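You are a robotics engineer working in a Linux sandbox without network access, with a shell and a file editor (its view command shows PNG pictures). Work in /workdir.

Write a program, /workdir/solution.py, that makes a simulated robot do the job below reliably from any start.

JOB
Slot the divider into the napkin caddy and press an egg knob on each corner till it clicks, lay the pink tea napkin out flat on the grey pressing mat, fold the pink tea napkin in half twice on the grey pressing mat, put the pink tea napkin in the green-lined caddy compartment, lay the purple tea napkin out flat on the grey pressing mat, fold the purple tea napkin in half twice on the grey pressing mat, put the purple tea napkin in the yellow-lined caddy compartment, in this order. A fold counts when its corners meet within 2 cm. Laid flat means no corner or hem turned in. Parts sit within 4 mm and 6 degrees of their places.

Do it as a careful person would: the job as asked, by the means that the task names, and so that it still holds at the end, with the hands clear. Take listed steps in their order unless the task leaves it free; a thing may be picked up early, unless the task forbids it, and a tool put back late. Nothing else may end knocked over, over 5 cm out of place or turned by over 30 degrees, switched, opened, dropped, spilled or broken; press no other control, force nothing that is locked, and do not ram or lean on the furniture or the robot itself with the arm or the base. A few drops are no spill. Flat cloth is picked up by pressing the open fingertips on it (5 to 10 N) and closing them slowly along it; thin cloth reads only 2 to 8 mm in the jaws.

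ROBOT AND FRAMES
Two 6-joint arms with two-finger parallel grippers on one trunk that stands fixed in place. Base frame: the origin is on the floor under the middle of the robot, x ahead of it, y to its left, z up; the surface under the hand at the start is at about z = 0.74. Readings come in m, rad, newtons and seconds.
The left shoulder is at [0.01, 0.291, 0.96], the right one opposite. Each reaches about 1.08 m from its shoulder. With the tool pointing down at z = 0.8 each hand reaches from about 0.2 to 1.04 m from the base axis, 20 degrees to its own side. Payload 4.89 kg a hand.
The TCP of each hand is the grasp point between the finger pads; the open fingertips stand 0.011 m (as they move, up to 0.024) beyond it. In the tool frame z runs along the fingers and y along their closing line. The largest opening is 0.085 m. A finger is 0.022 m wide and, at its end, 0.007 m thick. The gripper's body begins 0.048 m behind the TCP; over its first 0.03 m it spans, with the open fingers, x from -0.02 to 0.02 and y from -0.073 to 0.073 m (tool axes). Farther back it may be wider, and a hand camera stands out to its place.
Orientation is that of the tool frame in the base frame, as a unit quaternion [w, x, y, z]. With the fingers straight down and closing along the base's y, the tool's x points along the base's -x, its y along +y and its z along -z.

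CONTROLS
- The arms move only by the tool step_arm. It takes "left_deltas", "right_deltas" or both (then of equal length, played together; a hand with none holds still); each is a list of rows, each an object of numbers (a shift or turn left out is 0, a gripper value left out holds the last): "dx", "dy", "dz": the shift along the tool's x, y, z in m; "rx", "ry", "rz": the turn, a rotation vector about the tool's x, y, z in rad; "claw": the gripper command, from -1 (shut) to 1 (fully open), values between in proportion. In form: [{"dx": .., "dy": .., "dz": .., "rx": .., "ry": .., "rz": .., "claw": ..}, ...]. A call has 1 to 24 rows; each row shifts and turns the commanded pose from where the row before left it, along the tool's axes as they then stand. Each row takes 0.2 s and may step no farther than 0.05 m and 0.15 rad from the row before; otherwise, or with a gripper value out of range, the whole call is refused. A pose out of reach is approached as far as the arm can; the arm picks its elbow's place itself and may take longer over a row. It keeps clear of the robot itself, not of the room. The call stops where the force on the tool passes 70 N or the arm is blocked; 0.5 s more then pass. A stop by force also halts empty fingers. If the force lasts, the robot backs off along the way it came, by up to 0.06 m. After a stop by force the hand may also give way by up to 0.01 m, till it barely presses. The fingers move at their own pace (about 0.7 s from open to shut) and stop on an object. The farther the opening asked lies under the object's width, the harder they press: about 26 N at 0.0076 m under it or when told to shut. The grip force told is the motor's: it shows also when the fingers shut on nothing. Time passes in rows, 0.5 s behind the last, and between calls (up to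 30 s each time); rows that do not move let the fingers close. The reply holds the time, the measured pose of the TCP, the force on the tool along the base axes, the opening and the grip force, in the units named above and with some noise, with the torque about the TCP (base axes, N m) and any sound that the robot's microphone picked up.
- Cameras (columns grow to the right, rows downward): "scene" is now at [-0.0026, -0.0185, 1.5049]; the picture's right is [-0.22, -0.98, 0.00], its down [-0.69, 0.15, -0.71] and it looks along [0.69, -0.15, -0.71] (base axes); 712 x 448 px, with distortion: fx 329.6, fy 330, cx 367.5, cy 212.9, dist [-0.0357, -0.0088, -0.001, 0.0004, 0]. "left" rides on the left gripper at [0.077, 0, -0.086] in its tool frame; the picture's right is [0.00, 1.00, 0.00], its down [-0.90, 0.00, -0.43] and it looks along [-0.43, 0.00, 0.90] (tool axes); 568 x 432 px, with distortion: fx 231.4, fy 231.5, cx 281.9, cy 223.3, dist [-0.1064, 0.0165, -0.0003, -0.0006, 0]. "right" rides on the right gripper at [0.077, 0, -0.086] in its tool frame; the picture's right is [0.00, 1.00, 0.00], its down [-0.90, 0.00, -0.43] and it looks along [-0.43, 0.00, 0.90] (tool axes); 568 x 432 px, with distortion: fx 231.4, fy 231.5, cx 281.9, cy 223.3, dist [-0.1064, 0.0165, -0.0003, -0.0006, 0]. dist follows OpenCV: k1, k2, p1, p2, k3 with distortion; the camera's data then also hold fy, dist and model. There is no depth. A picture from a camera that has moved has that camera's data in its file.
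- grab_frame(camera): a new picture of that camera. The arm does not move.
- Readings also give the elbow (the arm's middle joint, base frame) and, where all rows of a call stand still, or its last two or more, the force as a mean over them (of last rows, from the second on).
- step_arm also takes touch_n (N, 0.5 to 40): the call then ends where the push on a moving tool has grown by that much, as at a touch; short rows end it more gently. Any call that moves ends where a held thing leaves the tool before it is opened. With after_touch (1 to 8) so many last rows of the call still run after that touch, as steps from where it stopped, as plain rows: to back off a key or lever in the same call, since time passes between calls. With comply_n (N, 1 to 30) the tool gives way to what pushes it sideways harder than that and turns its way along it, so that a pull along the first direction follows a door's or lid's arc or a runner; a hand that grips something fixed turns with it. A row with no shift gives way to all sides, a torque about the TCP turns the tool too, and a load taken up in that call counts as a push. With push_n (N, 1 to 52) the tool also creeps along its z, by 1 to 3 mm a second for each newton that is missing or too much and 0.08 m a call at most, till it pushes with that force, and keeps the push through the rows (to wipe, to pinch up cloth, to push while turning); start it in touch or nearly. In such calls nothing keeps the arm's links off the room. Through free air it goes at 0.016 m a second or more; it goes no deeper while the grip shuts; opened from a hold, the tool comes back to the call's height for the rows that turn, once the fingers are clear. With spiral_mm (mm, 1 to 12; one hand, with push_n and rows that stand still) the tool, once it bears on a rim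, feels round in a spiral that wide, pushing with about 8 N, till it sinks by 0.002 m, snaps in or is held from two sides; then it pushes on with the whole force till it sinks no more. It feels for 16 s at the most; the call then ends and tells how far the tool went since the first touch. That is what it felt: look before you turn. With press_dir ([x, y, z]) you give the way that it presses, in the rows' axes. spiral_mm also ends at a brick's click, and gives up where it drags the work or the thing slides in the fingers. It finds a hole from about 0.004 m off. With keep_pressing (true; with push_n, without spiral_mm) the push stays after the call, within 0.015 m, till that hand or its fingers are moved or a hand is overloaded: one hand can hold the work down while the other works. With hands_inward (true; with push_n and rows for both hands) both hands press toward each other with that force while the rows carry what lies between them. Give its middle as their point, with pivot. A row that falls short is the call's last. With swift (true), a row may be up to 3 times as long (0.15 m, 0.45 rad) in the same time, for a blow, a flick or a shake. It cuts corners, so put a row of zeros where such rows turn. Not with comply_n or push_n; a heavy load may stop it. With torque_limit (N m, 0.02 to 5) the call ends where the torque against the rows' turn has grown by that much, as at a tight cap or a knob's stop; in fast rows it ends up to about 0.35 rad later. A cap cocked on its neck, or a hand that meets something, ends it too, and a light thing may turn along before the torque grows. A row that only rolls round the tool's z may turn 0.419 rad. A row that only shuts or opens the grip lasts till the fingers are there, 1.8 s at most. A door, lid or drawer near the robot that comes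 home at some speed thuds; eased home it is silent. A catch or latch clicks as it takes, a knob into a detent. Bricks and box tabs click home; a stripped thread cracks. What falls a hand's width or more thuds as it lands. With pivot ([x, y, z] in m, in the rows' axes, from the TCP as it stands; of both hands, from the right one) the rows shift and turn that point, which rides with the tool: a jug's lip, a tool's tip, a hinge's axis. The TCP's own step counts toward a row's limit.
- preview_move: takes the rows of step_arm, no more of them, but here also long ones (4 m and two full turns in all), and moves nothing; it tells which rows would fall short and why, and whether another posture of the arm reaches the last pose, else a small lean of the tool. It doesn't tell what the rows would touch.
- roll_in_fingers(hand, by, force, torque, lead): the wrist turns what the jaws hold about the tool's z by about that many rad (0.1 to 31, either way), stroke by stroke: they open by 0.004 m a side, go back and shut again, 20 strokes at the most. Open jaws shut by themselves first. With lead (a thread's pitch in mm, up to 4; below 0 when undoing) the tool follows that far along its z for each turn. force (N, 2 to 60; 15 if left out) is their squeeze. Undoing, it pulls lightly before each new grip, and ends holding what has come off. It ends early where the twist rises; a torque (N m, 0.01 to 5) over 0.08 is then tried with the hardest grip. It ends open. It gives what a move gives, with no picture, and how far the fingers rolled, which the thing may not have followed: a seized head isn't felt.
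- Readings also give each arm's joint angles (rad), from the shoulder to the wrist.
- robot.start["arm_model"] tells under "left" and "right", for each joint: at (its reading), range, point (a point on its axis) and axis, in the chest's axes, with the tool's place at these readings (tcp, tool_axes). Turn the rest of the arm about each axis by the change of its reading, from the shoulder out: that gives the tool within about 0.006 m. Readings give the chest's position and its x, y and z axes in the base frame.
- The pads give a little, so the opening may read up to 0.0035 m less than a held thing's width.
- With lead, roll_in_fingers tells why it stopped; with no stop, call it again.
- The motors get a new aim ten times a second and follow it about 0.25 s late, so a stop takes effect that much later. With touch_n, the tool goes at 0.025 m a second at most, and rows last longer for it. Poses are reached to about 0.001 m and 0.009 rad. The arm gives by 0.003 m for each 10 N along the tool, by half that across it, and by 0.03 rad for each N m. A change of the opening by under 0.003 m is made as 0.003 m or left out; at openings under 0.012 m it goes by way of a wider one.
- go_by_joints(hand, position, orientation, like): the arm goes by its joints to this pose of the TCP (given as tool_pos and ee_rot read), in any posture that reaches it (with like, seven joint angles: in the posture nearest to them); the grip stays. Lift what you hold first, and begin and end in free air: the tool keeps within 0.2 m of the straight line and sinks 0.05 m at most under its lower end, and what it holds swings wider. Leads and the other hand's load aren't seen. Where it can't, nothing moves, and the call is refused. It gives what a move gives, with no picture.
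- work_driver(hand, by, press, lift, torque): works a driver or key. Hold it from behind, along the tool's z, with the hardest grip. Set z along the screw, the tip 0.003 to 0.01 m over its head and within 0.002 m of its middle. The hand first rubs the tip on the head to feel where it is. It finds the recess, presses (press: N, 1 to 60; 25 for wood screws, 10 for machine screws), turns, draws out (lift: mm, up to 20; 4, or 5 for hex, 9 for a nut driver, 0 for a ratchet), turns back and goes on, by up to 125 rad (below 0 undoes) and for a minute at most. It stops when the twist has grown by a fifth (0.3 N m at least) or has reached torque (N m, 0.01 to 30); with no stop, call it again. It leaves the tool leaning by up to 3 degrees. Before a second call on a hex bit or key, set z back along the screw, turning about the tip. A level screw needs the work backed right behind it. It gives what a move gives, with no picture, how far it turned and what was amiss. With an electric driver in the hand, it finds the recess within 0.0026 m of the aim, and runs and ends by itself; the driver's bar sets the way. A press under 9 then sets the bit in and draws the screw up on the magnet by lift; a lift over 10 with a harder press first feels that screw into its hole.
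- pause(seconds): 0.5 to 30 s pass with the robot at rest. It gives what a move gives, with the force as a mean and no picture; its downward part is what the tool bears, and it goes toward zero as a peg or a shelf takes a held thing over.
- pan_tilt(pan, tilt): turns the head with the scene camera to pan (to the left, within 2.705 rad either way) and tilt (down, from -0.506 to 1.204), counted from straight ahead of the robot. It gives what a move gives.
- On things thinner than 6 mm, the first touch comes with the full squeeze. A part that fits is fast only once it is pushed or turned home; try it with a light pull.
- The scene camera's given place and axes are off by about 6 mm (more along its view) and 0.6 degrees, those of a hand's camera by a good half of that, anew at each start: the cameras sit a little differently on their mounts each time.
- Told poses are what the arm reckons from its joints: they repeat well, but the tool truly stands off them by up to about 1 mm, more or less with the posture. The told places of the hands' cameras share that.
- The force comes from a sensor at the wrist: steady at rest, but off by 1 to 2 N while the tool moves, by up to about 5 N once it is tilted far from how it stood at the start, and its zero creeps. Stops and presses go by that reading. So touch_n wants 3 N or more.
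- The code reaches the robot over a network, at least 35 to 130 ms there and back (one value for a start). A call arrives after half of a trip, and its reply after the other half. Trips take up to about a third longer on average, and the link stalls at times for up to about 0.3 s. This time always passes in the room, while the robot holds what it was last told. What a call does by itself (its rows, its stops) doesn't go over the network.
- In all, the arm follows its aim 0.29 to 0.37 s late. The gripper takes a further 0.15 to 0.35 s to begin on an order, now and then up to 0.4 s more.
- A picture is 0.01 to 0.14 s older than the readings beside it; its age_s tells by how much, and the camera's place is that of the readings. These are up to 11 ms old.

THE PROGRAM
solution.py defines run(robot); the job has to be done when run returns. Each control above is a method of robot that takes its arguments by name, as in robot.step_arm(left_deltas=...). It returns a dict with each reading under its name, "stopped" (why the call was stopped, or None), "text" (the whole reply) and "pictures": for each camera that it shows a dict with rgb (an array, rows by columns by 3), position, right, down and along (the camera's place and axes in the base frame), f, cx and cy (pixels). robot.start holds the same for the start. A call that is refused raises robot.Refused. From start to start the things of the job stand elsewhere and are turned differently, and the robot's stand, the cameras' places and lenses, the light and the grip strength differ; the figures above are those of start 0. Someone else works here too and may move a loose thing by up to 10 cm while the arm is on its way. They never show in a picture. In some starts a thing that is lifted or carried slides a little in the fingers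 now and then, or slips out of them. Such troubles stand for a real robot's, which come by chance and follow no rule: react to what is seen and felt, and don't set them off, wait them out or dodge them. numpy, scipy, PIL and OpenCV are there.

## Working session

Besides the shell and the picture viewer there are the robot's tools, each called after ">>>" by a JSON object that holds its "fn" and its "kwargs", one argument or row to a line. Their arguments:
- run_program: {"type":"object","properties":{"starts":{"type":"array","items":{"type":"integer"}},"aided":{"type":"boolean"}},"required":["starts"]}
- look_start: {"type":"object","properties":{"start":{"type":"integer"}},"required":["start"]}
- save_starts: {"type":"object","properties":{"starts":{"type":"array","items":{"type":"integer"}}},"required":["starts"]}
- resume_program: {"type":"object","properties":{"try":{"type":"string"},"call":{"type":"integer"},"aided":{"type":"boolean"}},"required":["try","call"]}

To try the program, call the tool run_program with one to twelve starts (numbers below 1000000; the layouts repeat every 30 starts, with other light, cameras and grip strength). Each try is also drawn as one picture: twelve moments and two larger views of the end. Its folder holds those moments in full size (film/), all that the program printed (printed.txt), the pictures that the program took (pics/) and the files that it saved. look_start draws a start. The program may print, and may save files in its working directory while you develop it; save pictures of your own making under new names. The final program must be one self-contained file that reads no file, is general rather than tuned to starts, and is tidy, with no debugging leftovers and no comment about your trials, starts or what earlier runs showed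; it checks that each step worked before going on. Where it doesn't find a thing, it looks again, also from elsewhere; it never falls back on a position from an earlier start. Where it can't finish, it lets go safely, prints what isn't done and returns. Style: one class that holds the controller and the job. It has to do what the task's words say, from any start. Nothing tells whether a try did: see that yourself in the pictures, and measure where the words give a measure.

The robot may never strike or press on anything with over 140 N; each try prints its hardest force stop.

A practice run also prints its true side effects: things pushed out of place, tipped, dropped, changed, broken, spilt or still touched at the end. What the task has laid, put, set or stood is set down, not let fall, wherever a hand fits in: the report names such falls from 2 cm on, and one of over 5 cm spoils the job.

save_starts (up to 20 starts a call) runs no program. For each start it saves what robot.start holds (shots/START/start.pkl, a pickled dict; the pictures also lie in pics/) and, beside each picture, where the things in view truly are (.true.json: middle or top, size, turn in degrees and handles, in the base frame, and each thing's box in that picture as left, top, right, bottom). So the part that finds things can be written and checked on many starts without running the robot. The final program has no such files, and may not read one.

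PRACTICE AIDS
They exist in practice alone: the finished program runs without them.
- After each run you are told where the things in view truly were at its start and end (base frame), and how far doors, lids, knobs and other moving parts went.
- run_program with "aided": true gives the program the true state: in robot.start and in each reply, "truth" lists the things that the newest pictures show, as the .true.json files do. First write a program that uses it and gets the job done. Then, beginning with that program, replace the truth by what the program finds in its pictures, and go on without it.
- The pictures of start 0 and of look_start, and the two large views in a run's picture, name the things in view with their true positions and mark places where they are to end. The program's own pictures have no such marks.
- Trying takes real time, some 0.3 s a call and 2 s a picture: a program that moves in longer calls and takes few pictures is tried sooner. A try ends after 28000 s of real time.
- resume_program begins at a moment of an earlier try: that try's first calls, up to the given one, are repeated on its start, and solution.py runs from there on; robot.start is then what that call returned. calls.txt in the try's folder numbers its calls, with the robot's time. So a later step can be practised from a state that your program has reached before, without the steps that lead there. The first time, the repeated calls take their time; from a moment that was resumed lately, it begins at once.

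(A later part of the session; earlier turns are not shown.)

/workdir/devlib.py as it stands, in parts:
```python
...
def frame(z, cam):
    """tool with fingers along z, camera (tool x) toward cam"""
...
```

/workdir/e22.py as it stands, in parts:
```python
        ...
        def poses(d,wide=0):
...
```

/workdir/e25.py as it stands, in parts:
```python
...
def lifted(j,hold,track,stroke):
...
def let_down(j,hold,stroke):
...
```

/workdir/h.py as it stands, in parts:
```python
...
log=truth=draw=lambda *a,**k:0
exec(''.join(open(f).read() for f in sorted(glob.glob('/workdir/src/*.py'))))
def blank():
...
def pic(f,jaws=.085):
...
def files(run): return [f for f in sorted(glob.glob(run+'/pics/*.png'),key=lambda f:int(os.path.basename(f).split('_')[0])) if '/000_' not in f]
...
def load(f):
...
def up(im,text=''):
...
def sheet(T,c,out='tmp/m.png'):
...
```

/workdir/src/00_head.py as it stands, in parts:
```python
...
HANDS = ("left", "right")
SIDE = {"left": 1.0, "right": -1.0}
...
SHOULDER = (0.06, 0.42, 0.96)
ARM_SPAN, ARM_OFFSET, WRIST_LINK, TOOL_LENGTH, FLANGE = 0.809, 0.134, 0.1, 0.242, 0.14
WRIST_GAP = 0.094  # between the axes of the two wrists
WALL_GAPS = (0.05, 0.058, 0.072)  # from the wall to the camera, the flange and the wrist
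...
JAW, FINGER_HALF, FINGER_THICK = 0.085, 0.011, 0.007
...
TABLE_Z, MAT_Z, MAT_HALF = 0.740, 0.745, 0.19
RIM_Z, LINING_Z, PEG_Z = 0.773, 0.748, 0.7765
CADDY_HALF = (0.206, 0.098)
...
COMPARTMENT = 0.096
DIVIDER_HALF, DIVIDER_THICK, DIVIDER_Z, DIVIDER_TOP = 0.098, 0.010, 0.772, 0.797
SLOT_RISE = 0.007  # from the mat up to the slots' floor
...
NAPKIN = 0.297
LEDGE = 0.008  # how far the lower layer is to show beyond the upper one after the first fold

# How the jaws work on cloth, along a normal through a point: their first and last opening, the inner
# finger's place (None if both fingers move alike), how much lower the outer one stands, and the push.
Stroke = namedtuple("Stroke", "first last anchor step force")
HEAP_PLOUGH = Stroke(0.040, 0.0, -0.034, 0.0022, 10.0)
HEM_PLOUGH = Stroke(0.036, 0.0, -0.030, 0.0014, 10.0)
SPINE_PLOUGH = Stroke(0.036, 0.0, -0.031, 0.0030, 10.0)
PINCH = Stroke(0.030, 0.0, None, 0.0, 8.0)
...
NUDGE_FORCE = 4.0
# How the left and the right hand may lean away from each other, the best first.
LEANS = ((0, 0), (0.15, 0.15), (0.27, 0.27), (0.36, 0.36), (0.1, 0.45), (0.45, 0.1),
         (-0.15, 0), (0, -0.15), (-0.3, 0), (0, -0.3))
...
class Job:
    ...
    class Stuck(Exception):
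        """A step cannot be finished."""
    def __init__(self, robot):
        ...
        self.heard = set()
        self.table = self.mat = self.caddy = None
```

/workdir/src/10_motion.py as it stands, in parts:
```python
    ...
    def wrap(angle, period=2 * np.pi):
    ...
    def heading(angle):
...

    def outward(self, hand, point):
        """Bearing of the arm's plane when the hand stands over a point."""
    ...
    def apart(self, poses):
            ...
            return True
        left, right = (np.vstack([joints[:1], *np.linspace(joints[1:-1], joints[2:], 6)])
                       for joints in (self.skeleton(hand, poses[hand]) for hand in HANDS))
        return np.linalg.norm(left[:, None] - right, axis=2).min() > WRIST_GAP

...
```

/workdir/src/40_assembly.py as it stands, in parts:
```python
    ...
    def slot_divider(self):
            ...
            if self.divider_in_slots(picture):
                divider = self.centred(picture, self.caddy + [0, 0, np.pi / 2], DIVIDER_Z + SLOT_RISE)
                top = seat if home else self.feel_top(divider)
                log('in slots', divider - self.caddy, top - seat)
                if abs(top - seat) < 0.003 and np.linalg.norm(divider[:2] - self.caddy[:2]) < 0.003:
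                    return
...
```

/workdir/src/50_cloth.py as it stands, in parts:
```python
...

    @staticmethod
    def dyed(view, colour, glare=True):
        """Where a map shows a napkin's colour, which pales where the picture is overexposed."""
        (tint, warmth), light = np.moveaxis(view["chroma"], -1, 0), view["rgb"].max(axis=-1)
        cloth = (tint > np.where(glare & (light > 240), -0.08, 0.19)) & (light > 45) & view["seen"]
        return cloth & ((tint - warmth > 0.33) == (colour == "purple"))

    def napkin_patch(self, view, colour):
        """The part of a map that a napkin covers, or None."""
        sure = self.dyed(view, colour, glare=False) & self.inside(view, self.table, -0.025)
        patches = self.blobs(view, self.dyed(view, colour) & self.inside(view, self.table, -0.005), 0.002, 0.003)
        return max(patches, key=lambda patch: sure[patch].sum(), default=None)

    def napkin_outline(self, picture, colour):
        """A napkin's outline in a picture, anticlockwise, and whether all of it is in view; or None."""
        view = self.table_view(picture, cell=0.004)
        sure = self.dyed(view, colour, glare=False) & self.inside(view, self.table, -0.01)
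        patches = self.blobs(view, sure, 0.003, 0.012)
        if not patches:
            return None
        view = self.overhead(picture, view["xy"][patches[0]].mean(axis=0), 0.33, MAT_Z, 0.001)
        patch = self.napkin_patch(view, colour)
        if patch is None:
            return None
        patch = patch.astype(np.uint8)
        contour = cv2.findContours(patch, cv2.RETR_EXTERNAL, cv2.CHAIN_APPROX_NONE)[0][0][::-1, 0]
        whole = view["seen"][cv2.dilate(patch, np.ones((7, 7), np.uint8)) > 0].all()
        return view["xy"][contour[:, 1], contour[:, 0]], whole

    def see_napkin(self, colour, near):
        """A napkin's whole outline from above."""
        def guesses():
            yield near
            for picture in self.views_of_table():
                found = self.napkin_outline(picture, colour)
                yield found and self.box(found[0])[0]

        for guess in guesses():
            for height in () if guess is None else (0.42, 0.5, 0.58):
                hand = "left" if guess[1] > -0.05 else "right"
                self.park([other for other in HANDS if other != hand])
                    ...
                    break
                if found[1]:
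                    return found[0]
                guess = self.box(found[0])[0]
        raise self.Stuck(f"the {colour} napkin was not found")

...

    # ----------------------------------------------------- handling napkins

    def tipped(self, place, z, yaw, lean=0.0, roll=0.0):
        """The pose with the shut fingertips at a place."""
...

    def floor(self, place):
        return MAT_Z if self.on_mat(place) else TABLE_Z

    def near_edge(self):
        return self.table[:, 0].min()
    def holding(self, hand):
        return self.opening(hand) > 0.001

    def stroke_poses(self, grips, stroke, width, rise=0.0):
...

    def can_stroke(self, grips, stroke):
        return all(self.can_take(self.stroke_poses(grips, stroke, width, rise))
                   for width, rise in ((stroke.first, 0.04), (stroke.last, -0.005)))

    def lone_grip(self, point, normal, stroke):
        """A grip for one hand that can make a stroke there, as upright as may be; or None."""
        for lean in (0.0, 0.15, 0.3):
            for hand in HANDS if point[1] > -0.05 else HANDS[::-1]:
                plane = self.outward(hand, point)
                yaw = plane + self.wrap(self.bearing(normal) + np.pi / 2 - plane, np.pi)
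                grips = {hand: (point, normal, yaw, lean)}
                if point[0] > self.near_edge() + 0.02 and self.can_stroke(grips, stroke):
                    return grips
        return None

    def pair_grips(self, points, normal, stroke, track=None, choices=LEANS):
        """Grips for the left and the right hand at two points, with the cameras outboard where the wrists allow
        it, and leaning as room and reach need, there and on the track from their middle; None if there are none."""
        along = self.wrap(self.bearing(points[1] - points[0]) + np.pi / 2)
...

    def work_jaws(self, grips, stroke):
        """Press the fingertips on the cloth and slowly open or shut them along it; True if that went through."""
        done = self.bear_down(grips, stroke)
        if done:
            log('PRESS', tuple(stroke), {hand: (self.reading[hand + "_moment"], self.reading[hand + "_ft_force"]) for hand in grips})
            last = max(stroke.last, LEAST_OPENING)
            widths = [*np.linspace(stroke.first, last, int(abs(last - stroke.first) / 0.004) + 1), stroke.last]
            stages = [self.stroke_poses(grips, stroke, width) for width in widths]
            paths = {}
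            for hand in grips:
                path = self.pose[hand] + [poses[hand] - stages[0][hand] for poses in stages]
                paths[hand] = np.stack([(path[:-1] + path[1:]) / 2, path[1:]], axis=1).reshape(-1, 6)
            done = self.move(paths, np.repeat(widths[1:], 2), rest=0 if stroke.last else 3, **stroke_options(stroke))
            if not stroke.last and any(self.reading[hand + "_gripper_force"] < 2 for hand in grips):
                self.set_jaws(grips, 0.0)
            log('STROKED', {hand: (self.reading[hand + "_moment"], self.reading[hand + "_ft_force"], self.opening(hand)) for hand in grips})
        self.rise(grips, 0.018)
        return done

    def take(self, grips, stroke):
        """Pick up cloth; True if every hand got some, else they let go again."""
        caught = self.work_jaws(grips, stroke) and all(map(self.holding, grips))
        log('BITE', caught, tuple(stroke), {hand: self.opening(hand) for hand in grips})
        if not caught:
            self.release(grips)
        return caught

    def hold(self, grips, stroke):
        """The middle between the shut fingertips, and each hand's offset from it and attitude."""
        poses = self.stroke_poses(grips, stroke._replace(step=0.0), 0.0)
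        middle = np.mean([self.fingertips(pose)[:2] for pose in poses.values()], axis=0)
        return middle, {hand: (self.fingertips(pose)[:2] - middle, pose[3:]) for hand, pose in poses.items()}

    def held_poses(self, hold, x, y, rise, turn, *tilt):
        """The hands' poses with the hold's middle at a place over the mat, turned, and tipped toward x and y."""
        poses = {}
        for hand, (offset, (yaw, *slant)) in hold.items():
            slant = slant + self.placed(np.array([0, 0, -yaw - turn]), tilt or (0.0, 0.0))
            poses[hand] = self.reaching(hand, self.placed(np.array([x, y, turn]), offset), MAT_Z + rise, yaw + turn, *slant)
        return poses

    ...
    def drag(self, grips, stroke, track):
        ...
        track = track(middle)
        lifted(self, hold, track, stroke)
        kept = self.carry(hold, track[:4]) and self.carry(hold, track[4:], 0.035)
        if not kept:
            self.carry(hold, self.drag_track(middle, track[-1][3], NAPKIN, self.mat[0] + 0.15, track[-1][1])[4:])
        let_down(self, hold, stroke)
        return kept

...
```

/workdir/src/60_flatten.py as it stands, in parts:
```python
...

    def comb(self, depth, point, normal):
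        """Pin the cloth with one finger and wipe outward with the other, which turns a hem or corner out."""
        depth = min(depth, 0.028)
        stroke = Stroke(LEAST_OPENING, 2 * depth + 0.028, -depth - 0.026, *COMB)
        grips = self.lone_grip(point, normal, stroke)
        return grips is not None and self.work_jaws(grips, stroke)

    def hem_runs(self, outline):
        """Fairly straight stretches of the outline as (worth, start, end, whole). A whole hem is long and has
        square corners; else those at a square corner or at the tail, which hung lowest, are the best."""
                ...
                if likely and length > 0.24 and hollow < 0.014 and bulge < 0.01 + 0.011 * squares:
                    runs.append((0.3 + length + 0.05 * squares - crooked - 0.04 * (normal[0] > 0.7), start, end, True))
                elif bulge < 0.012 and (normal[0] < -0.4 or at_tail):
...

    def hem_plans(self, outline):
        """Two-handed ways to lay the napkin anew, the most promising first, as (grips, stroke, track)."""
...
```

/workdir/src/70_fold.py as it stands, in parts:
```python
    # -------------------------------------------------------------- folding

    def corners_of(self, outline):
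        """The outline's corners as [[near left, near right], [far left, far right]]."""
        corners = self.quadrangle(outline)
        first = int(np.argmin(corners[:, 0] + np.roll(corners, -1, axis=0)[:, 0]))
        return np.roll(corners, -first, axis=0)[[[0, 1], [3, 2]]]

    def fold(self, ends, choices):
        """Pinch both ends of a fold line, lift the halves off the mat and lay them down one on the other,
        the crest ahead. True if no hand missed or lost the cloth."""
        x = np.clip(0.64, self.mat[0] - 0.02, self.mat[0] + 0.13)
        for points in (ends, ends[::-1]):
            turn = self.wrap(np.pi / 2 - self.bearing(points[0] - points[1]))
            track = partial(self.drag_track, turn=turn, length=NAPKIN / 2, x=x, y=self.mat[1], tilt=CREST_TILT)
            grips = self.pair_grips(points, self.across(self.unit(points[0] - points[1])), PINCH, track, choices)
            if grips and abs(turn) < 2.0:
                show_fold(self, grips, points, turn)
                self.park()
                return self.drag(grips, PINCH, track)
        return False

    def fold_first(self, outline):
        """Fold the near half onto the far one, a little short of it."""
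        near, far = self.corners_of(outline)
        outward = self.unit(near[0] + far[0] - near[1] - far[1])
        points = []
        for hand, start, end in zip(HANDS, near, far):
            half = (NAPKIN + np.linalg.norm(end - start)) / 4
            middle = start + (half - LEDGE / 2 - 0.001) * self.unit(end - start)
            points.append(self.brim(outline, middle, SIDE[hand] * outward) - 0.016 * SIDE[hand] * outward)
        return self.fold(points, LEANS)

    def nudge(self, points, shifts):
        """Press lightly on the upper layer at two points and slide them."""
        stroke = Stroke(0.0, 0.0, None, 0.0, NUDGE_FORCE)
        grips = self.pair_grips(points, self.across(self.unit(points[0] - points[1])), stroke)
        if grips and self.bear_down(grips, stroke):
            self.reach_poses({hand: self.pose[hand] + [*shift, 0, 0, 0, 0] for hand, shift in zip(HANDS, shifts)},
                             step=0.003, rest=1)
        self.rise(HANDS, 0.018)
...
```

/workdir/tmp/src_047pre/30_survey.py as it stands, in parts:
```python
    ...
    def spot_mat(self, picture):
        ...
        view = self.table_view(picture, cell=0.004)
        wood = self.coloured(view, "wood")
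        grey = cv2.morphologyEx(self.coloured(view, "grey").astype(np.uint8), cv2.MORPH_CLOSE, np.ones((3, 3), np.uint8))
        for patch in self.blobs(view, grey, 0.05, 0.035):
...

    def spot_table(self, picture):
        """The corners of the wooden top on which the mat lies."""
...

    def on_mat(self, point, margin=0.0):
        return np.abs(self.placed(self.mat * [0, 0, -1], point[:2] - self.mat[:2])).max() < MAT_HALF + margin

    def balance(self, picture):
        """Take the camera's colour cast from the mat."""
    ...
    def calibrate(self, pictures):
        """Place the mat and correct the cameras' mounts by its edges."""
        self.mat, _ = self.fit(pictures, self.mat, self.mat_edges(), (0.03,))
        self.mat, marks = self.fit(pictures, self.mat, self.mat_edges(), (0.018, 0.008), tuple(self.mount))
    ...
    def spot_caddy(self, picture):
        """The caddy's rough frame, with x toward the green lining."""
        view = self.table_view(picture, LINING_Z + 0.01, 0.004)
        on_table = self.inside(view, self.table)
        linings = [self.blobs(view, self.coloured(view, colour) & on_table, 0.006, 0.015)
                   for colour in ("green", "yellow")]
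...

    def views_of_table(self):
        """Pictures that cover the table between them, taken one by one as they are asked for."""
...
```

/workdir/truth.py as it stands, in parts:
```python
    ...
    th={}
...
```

```bash
cd /workdir && cp -r src src_047 && python3 - <<'E'
import re
def sub(f,a,b):
    s=open(f).read(); assert s.count(a)==1,(f,a,s.count(a)); open(f,'w').write(s.replace(a,b))
s=open('src/30_survey.py').read()
a=s.index('        wood = self.coloured(view, "wood")\n'); b=s.index('    def spot_table')
s=s[:a]+'''        grey, wood = (self.coloured(view, colour).astype(np.float32) for colour in ("grey", "wood"))
        inner, outer = (round(2 * half / view["cell"]) | 1 for half in (MAT_HALF, MAT_HALF + 0.03))
        ring = cv2.blur(wood, (outer, outer)) * outer ** 2 - cv2.blur(wood, (inner, inner)) * inner ** 2
        likeness = cv2.blur(grey, (inner, inner)) ** 2 * ring / (outer ** 2 - inner ** 2)
        best = np.unravel_index(likeness.argmax(), likeness.shape)
        return np.append(view["xy"][best], 0.0) if likeness[best] > 0.25 else None

'''+s[b:]
a=s.index('        linings = [self.blobs'); b=s.index('    def views_of_table')
s=s[:a]+'''        green, yellow = (view["xy"][max(self.blobs(view, self.coloured(view, colour) & on_table, 0.006, 0.015),
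                                        key=np.sum, default=np.zeros_like(on_table))] for colour in ("green", "yellow"))
        if len(yellow) and self.caddy is not None and len(green) < 0.7 * len(yellow):
            centre, _, bearing = self.box(yellow)
            yaw = self.caddy[2] + self.wrap(bearing - self.caddy[2], np.pi / 2)
            return np.append(centre + COMPARTMENT * self.heading(yaw), yaw)
        if not (len(green) and len(yellow)):
            return None
        green, yellow = green.mean(axis=0), yellow.mean(axis=0)
        return np.append((green + yellow) / 2, self.bearing(green - yellow))

'''+s[b:]
s=s.replace('''"""The caddy's rough frame, with x toward the green lining."""''','''"""The caddy's rough frame, with x toward the green lining, which a napkin may cover."""''')
open('src/30_survey.py','w').write(s)
sub('src/10_motion.py','''        left, right = (np.vstack([joints[:1], *np.linspace(joints[1:-1], joints[2:], 6)])
                       for joints in (self.skeleton(hand, poses[hand]) for hand in HANDS))
        return np.linalg.norm(left[:, None] - right, axis=2).min() > WRIST_GAP''','''        cores = []
        for hand, pose in poses.items():
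            joints = self.skeleton(hand, pose)
            joints[1] = pose[:3] + (joints[1] - pose[:3]) * PALM / FLANGE
            cores.append(np.vstack([joints[:1], *np.linspace(joints[1:-1], joints[2:], 6)]))
        return np.linalg.norm(cores[0][:, None] - cores[1], axis=2).min() > WRIST_GAP''')
sub('src/00_head.py','''ARM_SPAN, ARM_OFFSET, WRIST_LINK, TOOL_LENGTH, FLANGE = 0.809, 0.134, 0.1, 0.242, 0.14
WRIST_GAP = 0.094  # between the axes of the two wrists''','''ARM_SPAN, ARM_OFFSET, WRIST_LINK = 0.809, 0.134, 0.1
PALM, FLANGE, TOOL_LENGTH = 0.08, 0.14, 0.242  # behind the TCP
WRIST_GAP = 0.112  # the least distance between the axes of the two hands and wrists''')
sub('src/50_cloth.py','''        cloth = (tint > np.where(glare & (light > 240), -0.08, 0.19)) & (light > 45) & view["seen"]''','''        pale = glare & (light > max(0.88 * np.percentile(light * view["seen"], 99), 180))
        cloth = (tint > np.where(pale, -0.08, 0.19)) & (light > 45) & view["seen"]''')
sub('src/40_assembly.py','''                divider = self.centred(picture, self.caddy + [0, 0, np.pi / 2], DIVIDER_Z + SLOT_RISE)
                top = seat if home else self.feel_top(divider)
                log('in slots', divider - self.caddy, top - seat)
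''','''                divider, found = self.caddy + [0, 0, np.pi / 2], self.spot_divider(picture, self.caddy)
                if found is not None:
                    divider[:2] += (found[0] - divider)[:2] @ self.heading(divider[2]) * self.heading(divider[2])
                divider = self.centred(picture, divider, DIVIDER_Z + SLOT_RISE)
                top = seat if home else self.feel_top(divider)
                log('in slots', divider - self.caddy, top - seat)
''')
E
cat > t30.py <<'E'
from h import *
import re
j=blank(); E=[]
for f in sorted(glob.glob('runs/04[3-7]_*/pics/002_scene.png')):
    s=int(re.search(r'start(\d+)',f).group(1)); m=j.spot_mat(pic(f)); t=things(s)('pressing mat') or things(s)('mat')
    E.append(np.array([9,9]) if m is None else m[:2]-t[0]['centre'][:2])
E=np.array(E); print(len(E),np.abs(E).max(0),E.mean(0))
# spreads
import collections
bad=0;D=[]
for f in sorted(glob.glob('runs/047_*/d*.pkl')):
    j,d=load(f)
    if not d['nap']: continue
    o=j.napkin_outline(d['pic'],d['colour']); a,b=j.spread(d['outline']),j.spread(o[0]) if o else 0
    D.append(b-a)
    if abs(a-b)>.015: print(f[5:],'%.2f %.2f'%(a,b),d['nap']['lies_open'])
print(len(D),np.percentile(D,[5,50,95]))
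E
python3 -c "
from truth import *
import json
print({t['name'] for t in json.load(open('/workdir/shots/0/pics/000_scene.true.json'))['things']})"; python3 t30.py
```

```text
{'yellow-lined caddy compartment', 'napkin caddy', 'grey pressing mat', 'egg knob', 'caddy divider', 'tea napkin', 'green-lined caddy compartment'}Traceback (most recent call last):
  File "/workdir/t30.py", line 6, in <module>
    E.append(np.array([9,9]) if m is None else m[:2]-t[0]['centre'][:2])
                                                     ~^^^
IndexError: list index out of range
```

```bash
cd /workdir && sed -i "s/things(s)('pressing mat') or things(s)('mat')/things(s)('grey pressing mat')/; s/t\[0\]\['centre'\]/t[0].get('centre',t[0].get('top'))/" t30.py && python3 t30.py; python3 -c "
import json
for t in json.load(open('/workdir/shots/0/pics/000_scene.true.json'))['things']:
    if t['name'] in ('yellow-lined caddy compartment','tea napkin','caddy divider'): print(t)"
```

```text
42 [0.033 0.022] [-0.0002  0.0037]
047_start46/d06.pkl 0.92 0.98 0.97
047_start46/d07.pkl 0.92 0.98 0.97
047_start46/d09.pkl 0.94 0.97 0.96
047_start46/d10.pkl 0.94 0.97 0.96
047_start46/d15.pkl 0.48 0.51 0.51
047_start46/d20.pkl 0.48 0.51 0.51
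047_start46/d21.pkl 0.46 0.48 0.48
047_start46/d31.pkl 0.96 0.99 0.97
047_start46/d48.pkl 0.46 0.49 0.48
047_start46/d53.pkl 0.89 0.97 0.95
047_start46/d54.pkl 0.89 0.97 0.95
047_start58/d19.pkl 0.33 0.35 0.34
047_start60/d10.pkl 0.56 0.90 0.89
047_start60/d14.pkl 0.55 0.97 0.96
312 [0.     0.     0.0109]
{'name': 'caddy divider', 'centre': [0.772, -0.32, 0.771], 'size': [0.196, 0.01, 0.052], 'yaw': -90.0, 'tilt': 0, 'foot_top_z': [0.745, 0.797], 'box': [375, 185, 433, 204]}
{'name': 'tea napkin', 'centre': [0.609, 0.068, 0.763], 'corners': [[0.644, 0.151, 0.741], [0.544, 0.09, 0.759], [0.604, -0.032, 0.742], [0.65, -0.004, 0.751]], 'top_z': 0.807, 'own_corners': [[0.644, 0.151, 0.741], [0.631, 0.048, 0.741], [0.604, -0.032, 0.742], [0.643, 0.07, 0.794]], 'lies_open': 0.17, 'box': [263, 234, 326, 274]}
{'name': 'tea napkin', 'centre': [0.905, 0.035, 0.754], 'corners': [[0.802, 0.122, 0.749], [0.829, 0.036, 0.742], [0.999, -0.071, 0.748], [1.006, 0.062, 0.741]], 'top_z': 0.792, 'own_corners': [[0.802, 0.122, 0.749], [0.829, 0.036, 0.742], [1.003, -0.017, 0.741], [0.987, 0.09, 0.741]], 'lies_open': 0.31, 'box': [271, 164, 323, 212]}
{'name': 'yellow-lined caddy compartment', 'top': [0.713, -0.723, 0.748], 'size': [0.18, 0.18], 'yaw': 112.0}
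```

```bash
cd /workdir && sed -i 's/self.mat, _ = self.fit(pictures, self.mat, self.mat_edges(), (0.03,))/self.mat, _ = self.fit(pictures, self.mat, self.mat_edges(), (0.04, 0.025))/' src/30_survey.py && cat > t30.py <<'E'
from h import *
import re
from multiprocessing import Pool
def one(run):
    s=int(re.search(r'start(\d+)',run).group(1)); t=things(s)('grey pressing mat')[0]; t=np.array(t.get('centre',t.get('top')))
    P=[pic(f) for f in files(run)[:7]]
    if [p['name'] for p in P]!=['scene']+['left']*3+['right']*3: return None
    j=blank(); j.mat=m=j.spot_mat(P[0]); j.table=j.spot_table(P[0]); ok=j.calibrate(P); j.table=j.spot_table(P[0])
    return [s,*(1000*(m[:2]-t[:2])),*(1000*(j.mat[:2]-t[:2])),1000*j.mat[2],ok,1000*(j.table[0,0]-t[0]),1000*(j.table[2,0]-t[0])]
with Pool(4) as p: R=np.array([r for r in p.map(one,sorted(glob.glob('runs/04[5-7]_*'))) if r])
print(len(R)); print(R.min(0).round(1)); print(R.max(0).round(1)); print(R[np.abs(R[:,1])>20].round())
E
time python3 t30.py; nproc
```

```text
35
[   0.   -15.   -14.    -1.    -1.4   -4.7    1.   438.8 -242.1]
[  60.    33.    22.     1.2    1.2    5.4    1.   486.3 -219.8]
[[  38.   33.    4.    0.   -0.   -0.    1.  486. -222.]]
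2
real	1m14.298s
user	2m24.211s
sys	0m2.723s
```

```bash
cd /workdir && cat > t33.py <<'E'
from h import *
j=blank(); p=pic(files('runs/046_start38')[0]); v=j.table_view(p,cell=.004)
g=j.coloured(v,'grey'); w=j.coloured(v,'wood'); im=np.clip(v['rgb'],0,255).astype(np.uint8); a=im.copy(); a[g]=(0,0,255); a[w]=(255,255,0)
sheet([up(im),up(a)],2); print(j.spot_mat(p),things(38)('grey pressing mat')[0])
E
python3 t33.py
```

```text
[ 0.786 -0.004  0.   ] {'name': 'grey pressing mat', 'top': [0.753, -0.008, 0.745], 'size': [0.38, 0.38], 'yaw': -90.0}
```

View /workdir/tmp/m.png

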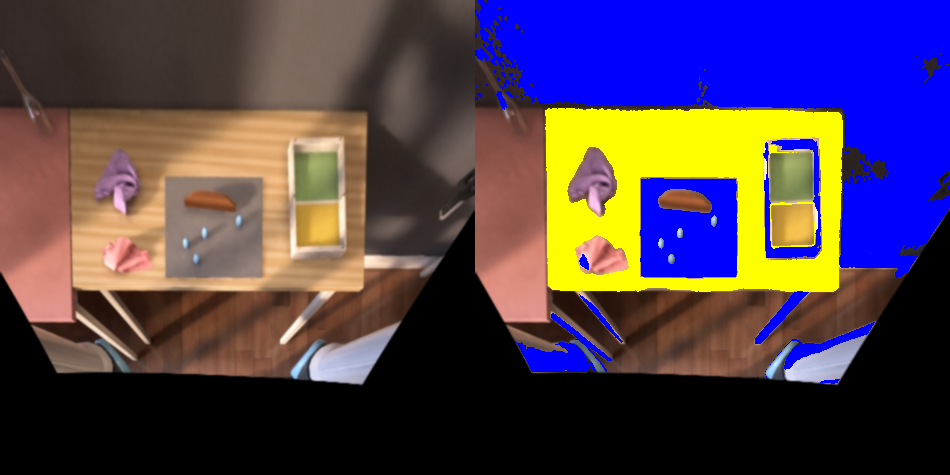

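```bash
cd /workdir && python3 - <<'E'
def sub(f,a,b):
    s=open(f).read(); assert s.count(a)==1,(f,a,s.count(a)); open(f,'w').write(s.replace(a,b))
def between(f,a,b,new):
    s=open(f).read(); i=s.index(a); k=s.index(b,i) if b else len(s); open(f,'w').write(s[:i]+new+s[k:])
H='src/00_head.py'
between(H,'LEDGE = 0.008','# How the jaws work','''STITCH = 0.0072  # from a hem to its line of stitches
LEDGE = 0.007  # how far the lower layer is to show beyond the upper one at the corners of the first fold
MIDDLE_LEDGE = 0.011  # the same midway, where it is pinched for the second fold

''')
between(H,'SPINE_PLOUGH =','# How the left and the right','''SPINE_PLOUGH = Stroke(0.050, 0.0, -0.038, 0.0030, 10.0)
PINCH = Stroke(0.044, 0.0, None, 0.0, 8.0)
NUDGE = Stroke(0.0, 0.0, None, 0.0, 4.0)
LEAST_OPENING = 0.0125  # under which the jaws do not move in small steps
CREST_TILT = 0.45  # lays a fold's pinched crest over as it is set down
''')
C='src/50_cloth.py'
between(C,'    # ----------------------------------------------------- handling napkins','    def tipped','''    @staticmethod
    def best_path(gain):
        """The way down a table's rows, a column aside at most from row to row, that gathers the most; with its mean."""
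        totals = [gain[0]]
        for row in gain[1:]:
            padded = np.pad(totals[-1] - 0.1, 1, constant_values=-1e3)
            totals.append(row + np.max([padded[:-2], totals[-1], padded[2:]], axis=0))
        path = [int(totals[-1].argmax())]
        for total in totals[-2::-1]:
            first = max(path[-1] - 1, 0)
            path.append(first + int(total[first:path[-1] + 2].argmax()))
        return np.array(path[::-1]), totals[-1].max() / len(gain)

    def ledge(self, picture, colour, corner, along, inward, length=0.09):
        """How far the uppermost hem lies inside a folded napkin's brim, at the start and at the end of a stretch
        beside a corner. The innermost line of stitches tells it; NaN if none shows."""
        runs, offsets = np.arange(0.025, 0.025 + length, 0.0005), np.arange(-0.025, 0.055, 0.0005)
        points = corner + runs[:, None, None] * along + offsets[:, None] * inward
        rgb, seen = self.sample(picture, np.insert(points, 2, self.floor(corner) + 0.003, axis=-1))
        rgb = cv2.GaussianBlur(rgb, (0, 0), 0.6, sigmaY=4.0)[::4]
        cloth = self.dyed(dict(rgb=rgb, chroma=self.chroma(picture, rgb), seen=seen[::4]), colour)
        brim = np.argmax(cloth & np.roll(cloth, -4, axis=1), axis=1)
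        light = np.log(rgb.sum(axis=-1) + 12)
        near, far = (np.array([np.roll(light, k, axis=1), np.roll(light, -k, axis=1)]) - light for k in (3, 6))
        sharp = (4 * near.mean(axis=0) - far.mean(axis=0)) / 3
        grain = np.median(np.abs(sharp[cloth])) if cloth.any() else 1.0
        gain = np.clip(np.minimum(near.min(axis=0), sharp) / max(2.5 * grain, 0.004), 0, 1) * cloth
        gain[:, -6:] = 0
        gaps, outer = np.full(len(gain), np.nan), brim + 3
        while True:
            path, strength = self.best_path(np.where(np.arange(len(offsets)) > outer[:, None] + 4, gain, 0.0))
            if strength < 0.42:
                return np.median(gaps[:15]), np.median(gaps[-12:])
            outer = np.maximum(path, outer)
            gaps = offsets[outer] - STITCH - offsets[brim]

    def peek(self, places, height, yaw):
        """Close pictures of a place for each hand named."""
        self.park([hand for hand in HANDS if hand not in places])
        self.travel({hand: self.viewpoint(hand, place, height, yaw) for hand, place in places.items()}, JAW, 0.86)
        return [self.shoot(hand) for hand in places]

    # ----------------------------------------------------- handling napkins

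''')
between(C,'    def floor(self','    def near_edge','''    def off_middle_of(self, frame, place):
        """How far a place lies from a frame's middle along either of its axes."""
        return np.abs(self.placed(frame * [0, 0, -1], np.asarray(place)[..., :2] - frame[:2]))

    def floor(self, place):
        if np.all(self.off_middle_of(self.caddy, place) < CADDY_HALF):
            return LINING_Z
        return MAT_Z if self.on_mat(place) else TABLE_Z

    def has_room(self, place):
        """Whether fingers can work at a place, which is on the table and away from the caddy's walls."""
        off = self.off_middle_of(self.caddy, place)
        in_compartment = np.all(np.abs(off - [COMPARTMENT, 0.0]) < 0.062)
        return place[0] > self.near_edge() + 0.02 and (in_compartment or np.any(off - CADDY_HALF > 0.03))

''')
sub(C,'''        return self.opening(hand) > 0.001
''','''        return self.opening(hand) > 0.0006 and self.reading[hand + "_gripper_force"] > 1.0
''')
between(C,'    def can_stroke','    def pair_grips','''    def can_stroke(self, grips, stroke):
        return all(self.has_room(grip[0]) for grip in grips.values()) and \\
            all(self.can_take(self.stroke_poses(grips, stroke, width, rise))
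                for width, rise in ((stroke.first, 0.04), (stroke.last, -0.005)))

    def lone_grip(self, point, normal, stroke):
        """A grip for one hand that can make a stroke there, as upright as may be; or None.
        Without a normal the jaws close across the arm's plane."""
        for lean in (0.0, 0.15, 0.3, 0.45, 0.6):
            for hand in HANDS if point[1] > -0.05 else HANDS[::-1]:
                plane = self.outward(hand, point)
                way = self.across(self.heading(plane)) if normal is None else normal
                grips = {hand: (point, way, plane + self.wrap(self.bearing(way) + np.pi / 2 - plane, np.pi), lean)}
                if self.can_stroke(grips, stroke):
                    return grips
        return None

''')
between(C,'    def work_jaws','    def hold(self','''    def work_jaws(self, grips, stroke):
        """Press the fingertips on the cloth and slowly open or shut them along it."""
        if self.bear_down(grips, stroke):
            last = max(stroke.last, LEAST_OPENING)
            widths = [*np.linspace(stroke.first, last, int(abs(last - stroke.first) / 0.004) + 1), stroke.last]
            if stroke.anchor is None:
                self.move({hand: [self.pose[hand]] * len(widths[1:]) for hand in grips}, widths[1:], push_n=stroke.force)
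            else:
                self.plough(grips, stroke, widths)
            for _ in range(2):
                if not stroke.last and any(self.reading[hand + "_gripper_force"] < 2 for hand in grips):
                    self.set_jaws(grips, 0.0)
        self.rise(grips, 0.018)

    def plough(self, grips, stroke, widths):
        """Take the jaws through openings while the hands shift so that the inner fingers stay in their places."""
        stages = [self.stroke_poses(grips, stroke, width, 0.0 if width else 0.001) for width in widths]
        paths = {}
        for hand in grips:
            path = self.pose[hand] + [poses[hand] - stages[0][hand] for poses in stages]
            paths[hand] = np.stack([(path[:-1] + path[1:]) / 2, path[1:]], axis=1).reshape(-1, 6)
        self.move(paths, np.repeat(widths[1:], 2), rest=0 if stroke.last else 3)

    def take(self, grips, stroke):
        """Pick up cloth; True if every hand got some, else they let go again."""
        self.work_jaws(grips, stroke)
        caught = all(map(self.holding, grips))
        if not caught:
            self.release(grips)
        return caught

    def nudge(self, grips, shifts):
        """Press lightly on the uppermost layer with shut fingers and slide it."""
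        if grips is None:
            return
        if self.bear_down(grips, NUDGE):
            slid = {hand: self.pose[hand] + [*shift, 0, 0, 0, 0] for hand, shift in zip(grips, shifts)}
            self.reach_poses(slid, step=0.003, rest=1)
        self.rise(grips, 0.018)

''')
sub(C,'''        lifted(self, hold, track, stroke)
''','')
sub(C,'''        let_down(self, hold, stroke)
''','''        self.release(hold)
''')
S='src/30_survey.py'
between(S,'    def on_mat','    def balance','''    def on_mat(self, places):
        return self.off_middle_of(self.mat, places).max() < MAT_HALF

''')
s=open(C).read(); a=s.index('    def off_middle_of'); b=s.index('    def floor(self'); m=s[a:b]; open(C,'w').write(s[:a]+s[b:])
sub('src/10_motion.py','    def outward(self',m+'    def outward(self')
import glob
for f in glob.glob('src/*.py'):
    s=open(f).read(); open(f,'w').write(s.replace('off_middle_of','offsets_in'))
F='src/60_flatten.py'
between(F,'    def comb(self','    def hem_runs','''    def comb(self, depth, point, normal):
        """Pin the cloth with one finger and wipe outward with the other, which turns a hem or corner out."""
        depth = min(depth, 0.028)
        stroke = Stroke(LEAST_OPENING, 2 * depth + 0.028, -depth - 0.026, -0.0005, 7.0)
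        grips = self.lone_grip(point, normal, stroke)
        if grips:
            self.work_jaws(grips, stroke)

''')
sub(F,'''runs.append((0.3 + length + 0.05 * squares - crooked - 0.04 * (normal[0] > 0.7), start, end, True))''','''just_held = normal[0] > 0.8
                    runs.append((0.0 if just_held else 0.3 + length + 0.05 * squares - crooked, start, end, True))''')
between(F,'    def hem_plans',None,'''    def hem_plans(self, outline, stroke, flaws=()):
        """Two-handed ways to lay the napkin anew, the most promising first, as (grips, stroke, track). A plough takes
        all that lies at the brim, a pinch farther in only the uppermost layer. Flaws are ironed out best by trailing."""
        plans, depth = [], 0.04 * (stroke.anchor is None)
        flawed = self.unit(sum((flaw[0] * flaw[2] for flaw in flaws), np.zeros(2)))
        for worth, start, end, whole in self.hem_runs(outline):
            along = self.unit(end - start)
            normal, inset = -self.across(along), np.clip((np.linalg.norm(end - start) - 0.09) / 3, 0.013, 0.022)
            first, second = (self.brim(outline, point, normal) - depth * normal
                             for point in (start + inset * along, end - inset * along))
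            for points, facing, cost in (((second, first), 0.0, 0.0), ((first, second), np.pi, 0.04 * whole)):
                turn = self.wrap(facing - self.bearing(normal))
                length, ahead = (NAPKIN - 0.02, 0.105) if whole else (0.39, 0.14)
                track = partial(self.drag_track, turn=turn, length=length, x=self.mat[0] + ahead, y=self.mat[1])
                if abs(turn) < 1.85:
                    plans.append((worth - cost - 0.01 * max(turn, 0) - 0.035 * flawed @ normal, points, normal, track))
        for _, points, normal, track in sorted(plans, key=lambda plan: -plan[0]):
            grips = self.pair_grips(points, normal, stroke, track)
            if grips:
                yield grips, stroke, track

    def lone_plans(self, point, normal, stroke):
        """The way to lay the napkin with one hand that takes it at a point, if one can."""
        grips = self.lone_grip(point, normal, stroke)
        for hand in grips or ():
            y = self.mat[1] + np.clip(SIDE[hand] * 0.1 - self.mat[1], -0.06, 0.06)
            yield grips, stroke, partial(self.drag_track, turn=0.0, length=0.39, x=self.mat[0] + 0.19, y=y)

    def tip_plans(self, outline, laid):
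        """One-handed ways, beside the outline's tips: the tail first if it was laid, else the farthest out."""
        def worth(index):
            stands_out = np.linalg.norm(outline[index] - outline.mean(axis=0))
            return -outline[index, 0] if laid else stands_out - 0.03 * self.inner_angle(outline, index)

        for index in sorted(self.vertices(outline), key=worth, reverse=True):
            for way in (1, -1):
                behind, point, ahead = np.take(outline, index + 35 * way + np.array([-15, 0, 15]), axis=0, mode="wrap")
                normal = -self.across(self.unit(ahead - behind))
                yield from self.lone_plans(self.brim(outline, point, normal), normal, HEAP_PLOUGH)

    def heap_plans(self, outline):
        """One-handed ways that need no room at the brim: a pinch well inside the outline."""
        contour = outline.astype(np.float32)
        spots = np.linspace(outline.mean(axis=0), outline[::40], 4, endpoint=False).reshape(-1, 2)
        for spot in sorted(spots, key=lambda spot: -cv2.pointPolygonTest(contour, spot.tolist(), True)):
            yield from self.lone_plans(spot, None, PINCH)

    def lay_plans(self, outline, stalls, flaws):
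        """All ways to lay the napkin anew, the best first; they change with the number of lays that gained nothing."""
        centre = outline.mean(axis=0)
        if self.floor(centre) == LINING_Z:
            return self.heap_plans(outline)
        laid = self.on_mat(centre)
        stroke = (HEM_PLOUGH, HEM_PLOUGH, PINCH, HEM_PLOUGH, None)[stalls] if laid else None
        return chain(self.hem_plans(outline, stroke, flaws) if stroke else (),
                     self.tip_plans(outline, laid), self.heap_plans(outline))

    def flatten(self, colour, near=None):
        """Lay the napkin out again and again, each time by the best hem that shows, and comb out what stays
        turned in; returns its flat outline."""
        missed, combed, combings, stalls, best = [], 0, 0, None, 0.0
        for _ in range(32):
            outline = self.see_napkin(colour, near)
            near, spread = outline.mean(axis=0), self.spread(outline)
            if spread > 0.88 and self.on_mat(outline):
                flaws = self.flaws(outline)
                allowed = 0.007 if not combed else 0.010 if combings < 6 else 0.012
                if not flaws or flaws[0][0] < allowed and spread > 0.96:
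                    return outline
                if combed < 3 and spread > 0.94 and flaws[0][0] < 0.045 and sum(flaw[0] > 0.012 for flaw in flaws) < 4:
                    for flaw in flaws[:4]:
                        self.comb(*flaw)
                    combed, combings = combed + 1, combings + 1
                    continue
            else:
                flaws = []
            if stalls is None:
                stalls = 2 if spread < 0.6 and self.on_mat(near) else 0
            elif not missed:
                stalls = (stalls + 1) % 5 if spread < min(best + 0.05, 0.85) else 0
            best = 0.0 if stalls == 4 else spread if stalls == 0 else max(best, spread)
            self.park()
            for plan in self.lay_plans(outline, stalls, flaws):
                place = np.mean([grip[0] for grip in plan[0].values()], axis=0)
                if sum(np.linalg.norm(place - other) < 0.025 for other in missed) < 2:
                    break
            else:
                break
            if self.drag(*plan):
                near, missed, combed = self.mat[:2], [], 0
            else:
                missed.append(place)
        raise self.Stuck(f"the {colour} napkin does not lie flat")

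''')
open('src/70_fold.py','w').write('''    # -------------------------------------------------------------- folding

    def corners_of(self, outline):
        """The outline's corners as [[near left, near right], [far left, far right]]."""
        corners = self.quadrangle(outline)
        first = int(np.argmin(corners[:, 0] + np.roll(corners, -1, axis=0)[:, 0]))
        return np.roll(corners, -first, axis=0)[[[0, 1], [3, 2]]]

    def is_folded(self, outline, times):
        """Whether an outline has the shape of the napkin folded in half so many times."""
        excess = 2 * self.box(outline)[1] - NAPKIN / np.array([times, 2])
        return np.all(np.abs(excess - 0.004) < 0.028) and abs(self.spread(outline) * 2 ** times - 1.02) < 0.17

    def fold(self, ends, choices):
        """Pinch both ends of a fold line, lift the halves off the mat and lay them down one on the other,
        the crest ahead. Returns the hand that had the first end, or None if a hand missed or lost the cloth."""
        x = np.clip(0.64, self.mat[0] - 0.02, self.mat[0] + 0.13)
        for hand, points in zip(HANDS, (ends, ends[::-1])):
            turn = self.wrap(np.pi / 2 - self.bearing(points[0] - points[1]))
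            track = partial(self.drag_track, turn=turn, length=NAPKIN / 2, x=x, y=self.mat[1], tilt=CREST_TILT)
            grips = self.pair_grips(points, self.across(self.unit(points[0] - points[1])), PINCH, track, choices)
            if grips and abs(turn) < 2.0:
                self.park()
                return hand if self.drag(grips, PINCH, track) else None
        return None

    def fold_first(self, outline):
        """Fold the near half onto the far one, a little short of it."""
        near, far = self.corners_of(outline)
        outward = self.unit(near[0] + far[0] - near[1] - far[1])
        points = []
        for hand, start, end in zip(HANDS, near, far):
            half = (NAPKIN + np.linalg.norm(end - start)) / 4
            middle = start + (half - LEDGE / 2 - 0.001) * self.unit(end - start)
            points.append(self.brim(outline, middle, SIDE[hand] * outward) - 0.016 * SIDE[hand] * outward)
        return self.fold(points, LEANS)

    def hem_gaps(self, colour, near, ahead, height):
        """How far the halved napkin's upper layer lies inside the lower one: behind and beside its left and its right
        corner, and midway."""
        inward = np.outer([-1, 1], self.across(ahead))
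        pictures = self.peek(dict(zip(HANDS, near + 0.035 * inward + 0.015 * ahead)), height, self.bearing(ahead))
        sights = list(zip(pictures, near, inward))
        behind, midway = np.transpose([self.ledge(picture, colour, corner, way, ahead, 0.125)
                                       for picture, corner, way in sights])
        beside = np.array([self.ledge(picture, colour, corner, ahead, way)[0] for picture, corner, way in sights])
        return behind, beside, midway.mean()

    def square_up(self, colour, outline):
        """Slide the halved napkin's upper layer till its corners lie just short of the lower ones and a ledge to
        pinch shows midway; True if the corners meet."""
        near, far = self.corners_of(outline)
        ahead = self.across(self.unit(near[1] - near[0]))
        left, apart = self.across(ahead), np.inf
        for attempt in range(6):
            behind, beside, midway = self.hem_gaps(colour, near, ahead, 0.16 - 0.012 * (attempt % 2))
            if np.isnan(behind).any():
                continue
            beside = np.nan_to_num(beside)
            overshoot = np.clip(2 * (far - near) @ ahead - NAPKIN, 0.0, 0.02) * (behind < 0.002) * (attempt == 0)
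            back, aside = LEDGE - behind + overshoot, beside[0] - beside[1]
            apart = np.hypot(behind, np.maximum(beside, abs(aside))).max()
            if attempt < 3 and (np.abs(back).max() > 0.004 or abs(aside) > 0.004):
                points = near + (np.maximum(behind, 0)[:, None] + 0.025) * ahead + np.outer([-0.025, 0.025], left)
                grips = self.pair_grips(points - aside / 2 * left, ahead, NUDGE)
                self.nudge(grips, 1.1 * (np.outer(back, ahead) + aside * left))
            elif attempt < 5 and midway < MIDDLE_LEDGE - 0.003:
                point = self.brim(outline, near.mean(axis=0), -ahead) + 0.022 * ahead
                self.nudge(self.lone_grip(point, ahead, NUDGE), [1.1 * (MIDDLE_LEDGE - midway) * ahead])
            else:
                break
        return apart < 0.018

    def fold_second(self, outline):
        """Fold the halved napkin across, with one pinch on the ledge of its lower layer and one at its spine."""
        near, far = self.corners_of(outline)
        ahead = self.across(self.unit(near[1] - near[0]))
        hem = self.brim(outline, near.mean(axis=0), -ahead)
        spine = self.brim(outline, hem + (far.mean(axis=0) - hem) @ ahead * ahead, ahead)
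        return self.fold([hem + 0.0136 * ahead, spine - 0.0145 * ahead], [leans for leans in LEANS if min(leans) > 0.2])

    def close_corner(self, colour, outline, toward):
        """Slide the quartered napkin's top sheet onto the others at its open corner, which lies toward a direction;
        True if they meet."""
        corners = self.quadrangle(outline)
        index = int(np.argmax(corners @ toward))
        corner = corners[index]
        ways = np.array([self.unit(corners[index - step] - corner) for step in (1, 3)])
        hand, apart = "left" if corner[1] > 0.0 else "right", np.inf
        for attempt in range(4):
            place = corner + 0.035 * ways.sum(axis=0)
            picture, = self.peek({hand: place}, 0.175, self.outward(hand, place) + 0.3 * (attempt % 2))
            gaps = np.array([self.ledge(picture, colour, corner, along, inward)[0] for inward, along in (ways, ways[::-1])])
            if np.isnan(gaps).any():
                continue
            apart, shift = np.linalg.norm(gaps), np.minimum(0.003 - gaps, 0.0) @ ways
            if np.linalg.norm(shift) < 0.006 or attempt == 3:
                break
            self.nudge(self.lone_grip(corner + (gaps + 0.024) @ ways, None, NUDGE), [shift])
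        return apart < 0.018

    # -------------------------------------------------------------- stowing

    def compartment(self, colour):
        return np.append(self.placed(self.caddy, [COMPARTMENT if colour == "pink" else -COMPARTMENT, 0.0]), self.caddy[2])

    def stow(self, colour, outline):
        """Take the folded napkin by its crest and draw it over the caddy's wall into its compartment.
        Returns the angle by which that turned it, or None if the hand missed it."""
        far = self.corners_of(outline)[1]
        normal = self.across(self.unit(far[1] - far[0]))
        grips = {"right": (self.brim(outline, far.mean(axis=0), normal), normal, self.bearing(normal) + np.pi / 2, 0.0)}
        if not self.take(grips, SPINE_PLOUGH):
            return None
        middle, hold = self.hold(grips, SPINE_PLOUGH)
        centre, inward = self.compartment(colour)[:2], self.wrap(self.caddy[2], np.pi) - np.pi / 2
        turn, end = self.wrap(inward - self.bearing(normal)), 0.082 + SPINE_PLOUGH.anchor
        descent = ((-0.135, 0.17), (-0.125, 0.13), (-0.06, 0.085), (0.03, 0.05), (end + 0.008, 0.03), (end, 0.018))
        track = [(*middle, 0.05, 0.0), (*(middle - 0.03 * normal), 0.17, 0.0)]
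        track += [(*(centre + way * self.heading(inward)), rise, turn) for way, rise in descent]
        if self.carry(hold, track[:3], 0.03):
            self.carry(hold, track[3:], 0.025)
        self.release(hold)
        return turn

    # ------------------------------------------------------------- the job

    def fold_twice(self, colour, outline):
        """Fold the flat napkin into a quarter; returns its outline and the direction of its open corner, or None."""
        if not self.fold_first(outline):
            return None
        outline = self.see_napkin(colour, self.mat[:2])
        if not (self.is_folded(outline, 1) and self.square_up(colour, outline)):
            return None
        hand = self.fold_second(self.see_napkin(colour, outline.mean(axis=0)))
        if not hand:
            return None
        outline, toward = self.see_napkin(colour, outline.mean(axis=0)), np.array([-1.0, SIDE[hand]])
        if self.is_folded(outline, 2) and self.on_mat(outline) and self.close_corner(colour, outline, toward):
            return outline, toward
        return None

    def put_away(self, colour, outline, toward):
        """Put the folded napkin in its compartment; True if it lies there, still folded."""
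        for _ in range(3):
            self.locate_caddy()
            outline = self.see_napkin(colour, outline.mean(axis=0))
            if not self.is_folded(outline, 2):
                return False
            turn = self.stow(colour, outline)
            if turn is not None:
                outline = self.see_napkin(colour, self.compartment(colour)[:2])
                inside = self.offsets_in(self.compartment(colour), outline).max() < 0.098
                return inside and self.is_folded(outline, 2) and \\
                    self.close_corner(colour, outline, self.placed(np.array([0, 0, turn]), toward))
        return False

    def do_napkin(self, colour):
        """Flatten, fold and stow a napkin, beginning anew whenever a check fails."""
        near = None
        for _ in range(6):
            folded = self.fold_twice(colour, self.flatten(colour, near))
            if folded and self.put_away(colour, *folded):
                return
            near = self.napkin_place
        raise self.Stuck(f"the {colour} napkin did not stay folded")

    def set_down(self):
        """Lower whatever the hands hold onto the mat and let go of it."""
        for hand in filter(self.holding, HANDS):
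            self.resync(hand)
            over = self.pose[hand].copy()
            over[:2] = self.mat[:2] + [0.0, SIDE[hand] * 0.1]
            self.travel({hand: self.within_reach(hand, over)})
            self.move({hand: [self.shifted(hand, MAT_Z - self.height(hand))]}, touch_n=4.0)
            self.let_go(hand, min(self.opening(hand) + 0.02, JAW))

    def run(self):
        steps = [("finding the mat", self.survey), ("slotting the divider", self.slot_divider),
                 ("pressing the egg knobs on", self.fit_eggs)]
        steps += [(f"flattening, folding and stowing the {colour} napkin", partial(self.do_napkin, colour))
                  for colour in ("pink", "purple")]
        for index, (_, step) in enumerate(steps):
            try:
                step()
            except (self.Stuck, self.robot.Refused) as trouble:
                print(f"Stopped: {trouble}. Not done: {'; '.join(name for name, _ in steps[index:])}.")
                self.set_down()
                break
        else:
            print("The caddy is assembled and both napkins lie folded in their compartments.")
        self.park()
''')
sub(C,'''                if found[1]:
                    return found[0]
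                guess = self.box(found[0])[0]
''','''                guess = self.napkin_place = self.box(found[0])[0]
                if found[1]:
                    return found[0]
''')
sub(H,'self.table = self.mat = self.caddy = None','self.table = self.mat = self.caddy = self.napkin_place = None')
E
grep -n 'on_mat' src/*.py | cut -c1-150; cat cal.py | cut -c1-200 | head -8; cat mkres.sh
```

```text
src/30_survey.py:39:    def on_mat(self, places):
src/40_assembly.py:71:                top = DIVIDER_TOP if self.on_mat(divider) else self.feel_top(divider)
src/50_cloth.py:143:        return MAT_Z if self.on_mat(place) else TABLE_Z
src/60_flatten.py:131:        laid = self.on_mat(centre)
src/60_flatten.py:143:            if spread > 0.88 and self.on_mat(outline):
src/60_flatten.py:156:                stalls = 2 if spread < 0.6 and self.on_mat(near) else 0
src/70_fold.py:139:        if self.is_folded(outline, 2) and self.on_mat(outline) and self.close_corner(colour, outline, toward):
CAL={7: {'mat': [0.6530049715528541, -0.057406982176180066, -0.0026841793129621723], 'table': [[0.40513256192207336, 0.4717038571834564], [0.41348496079444885, -0.6809312701225281], [1.107506513595581
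def calibrated(j,s):
    c=CAL[s]
    j.mat,j.table,j.caddy=(np.array(c[k]) for k in ('mat','table','caddy'))
    j.mount={k:np.array(v) for k,v in c['mount'].items()}; j.grey={k:np.array(v) for k,v in c['grey'].items()}
    return j
#!/bin/bash
# mkres.sh runs/047_start58 -> res.py : calibration of that try under key 0
echo "CAL[0]=$(grep -h '^CAL' $1/log.txt | cut -c5-)" > res.py
cat >> res.py <<'F'
def variant():
    try:
        n=int(open('/workdir/tmp/counter').read()); open('/workdir/tmp/counter','w').write(str(n+1)); return n
    except Exception as e:
        print('no counter',repr(e)); return -1
F
```

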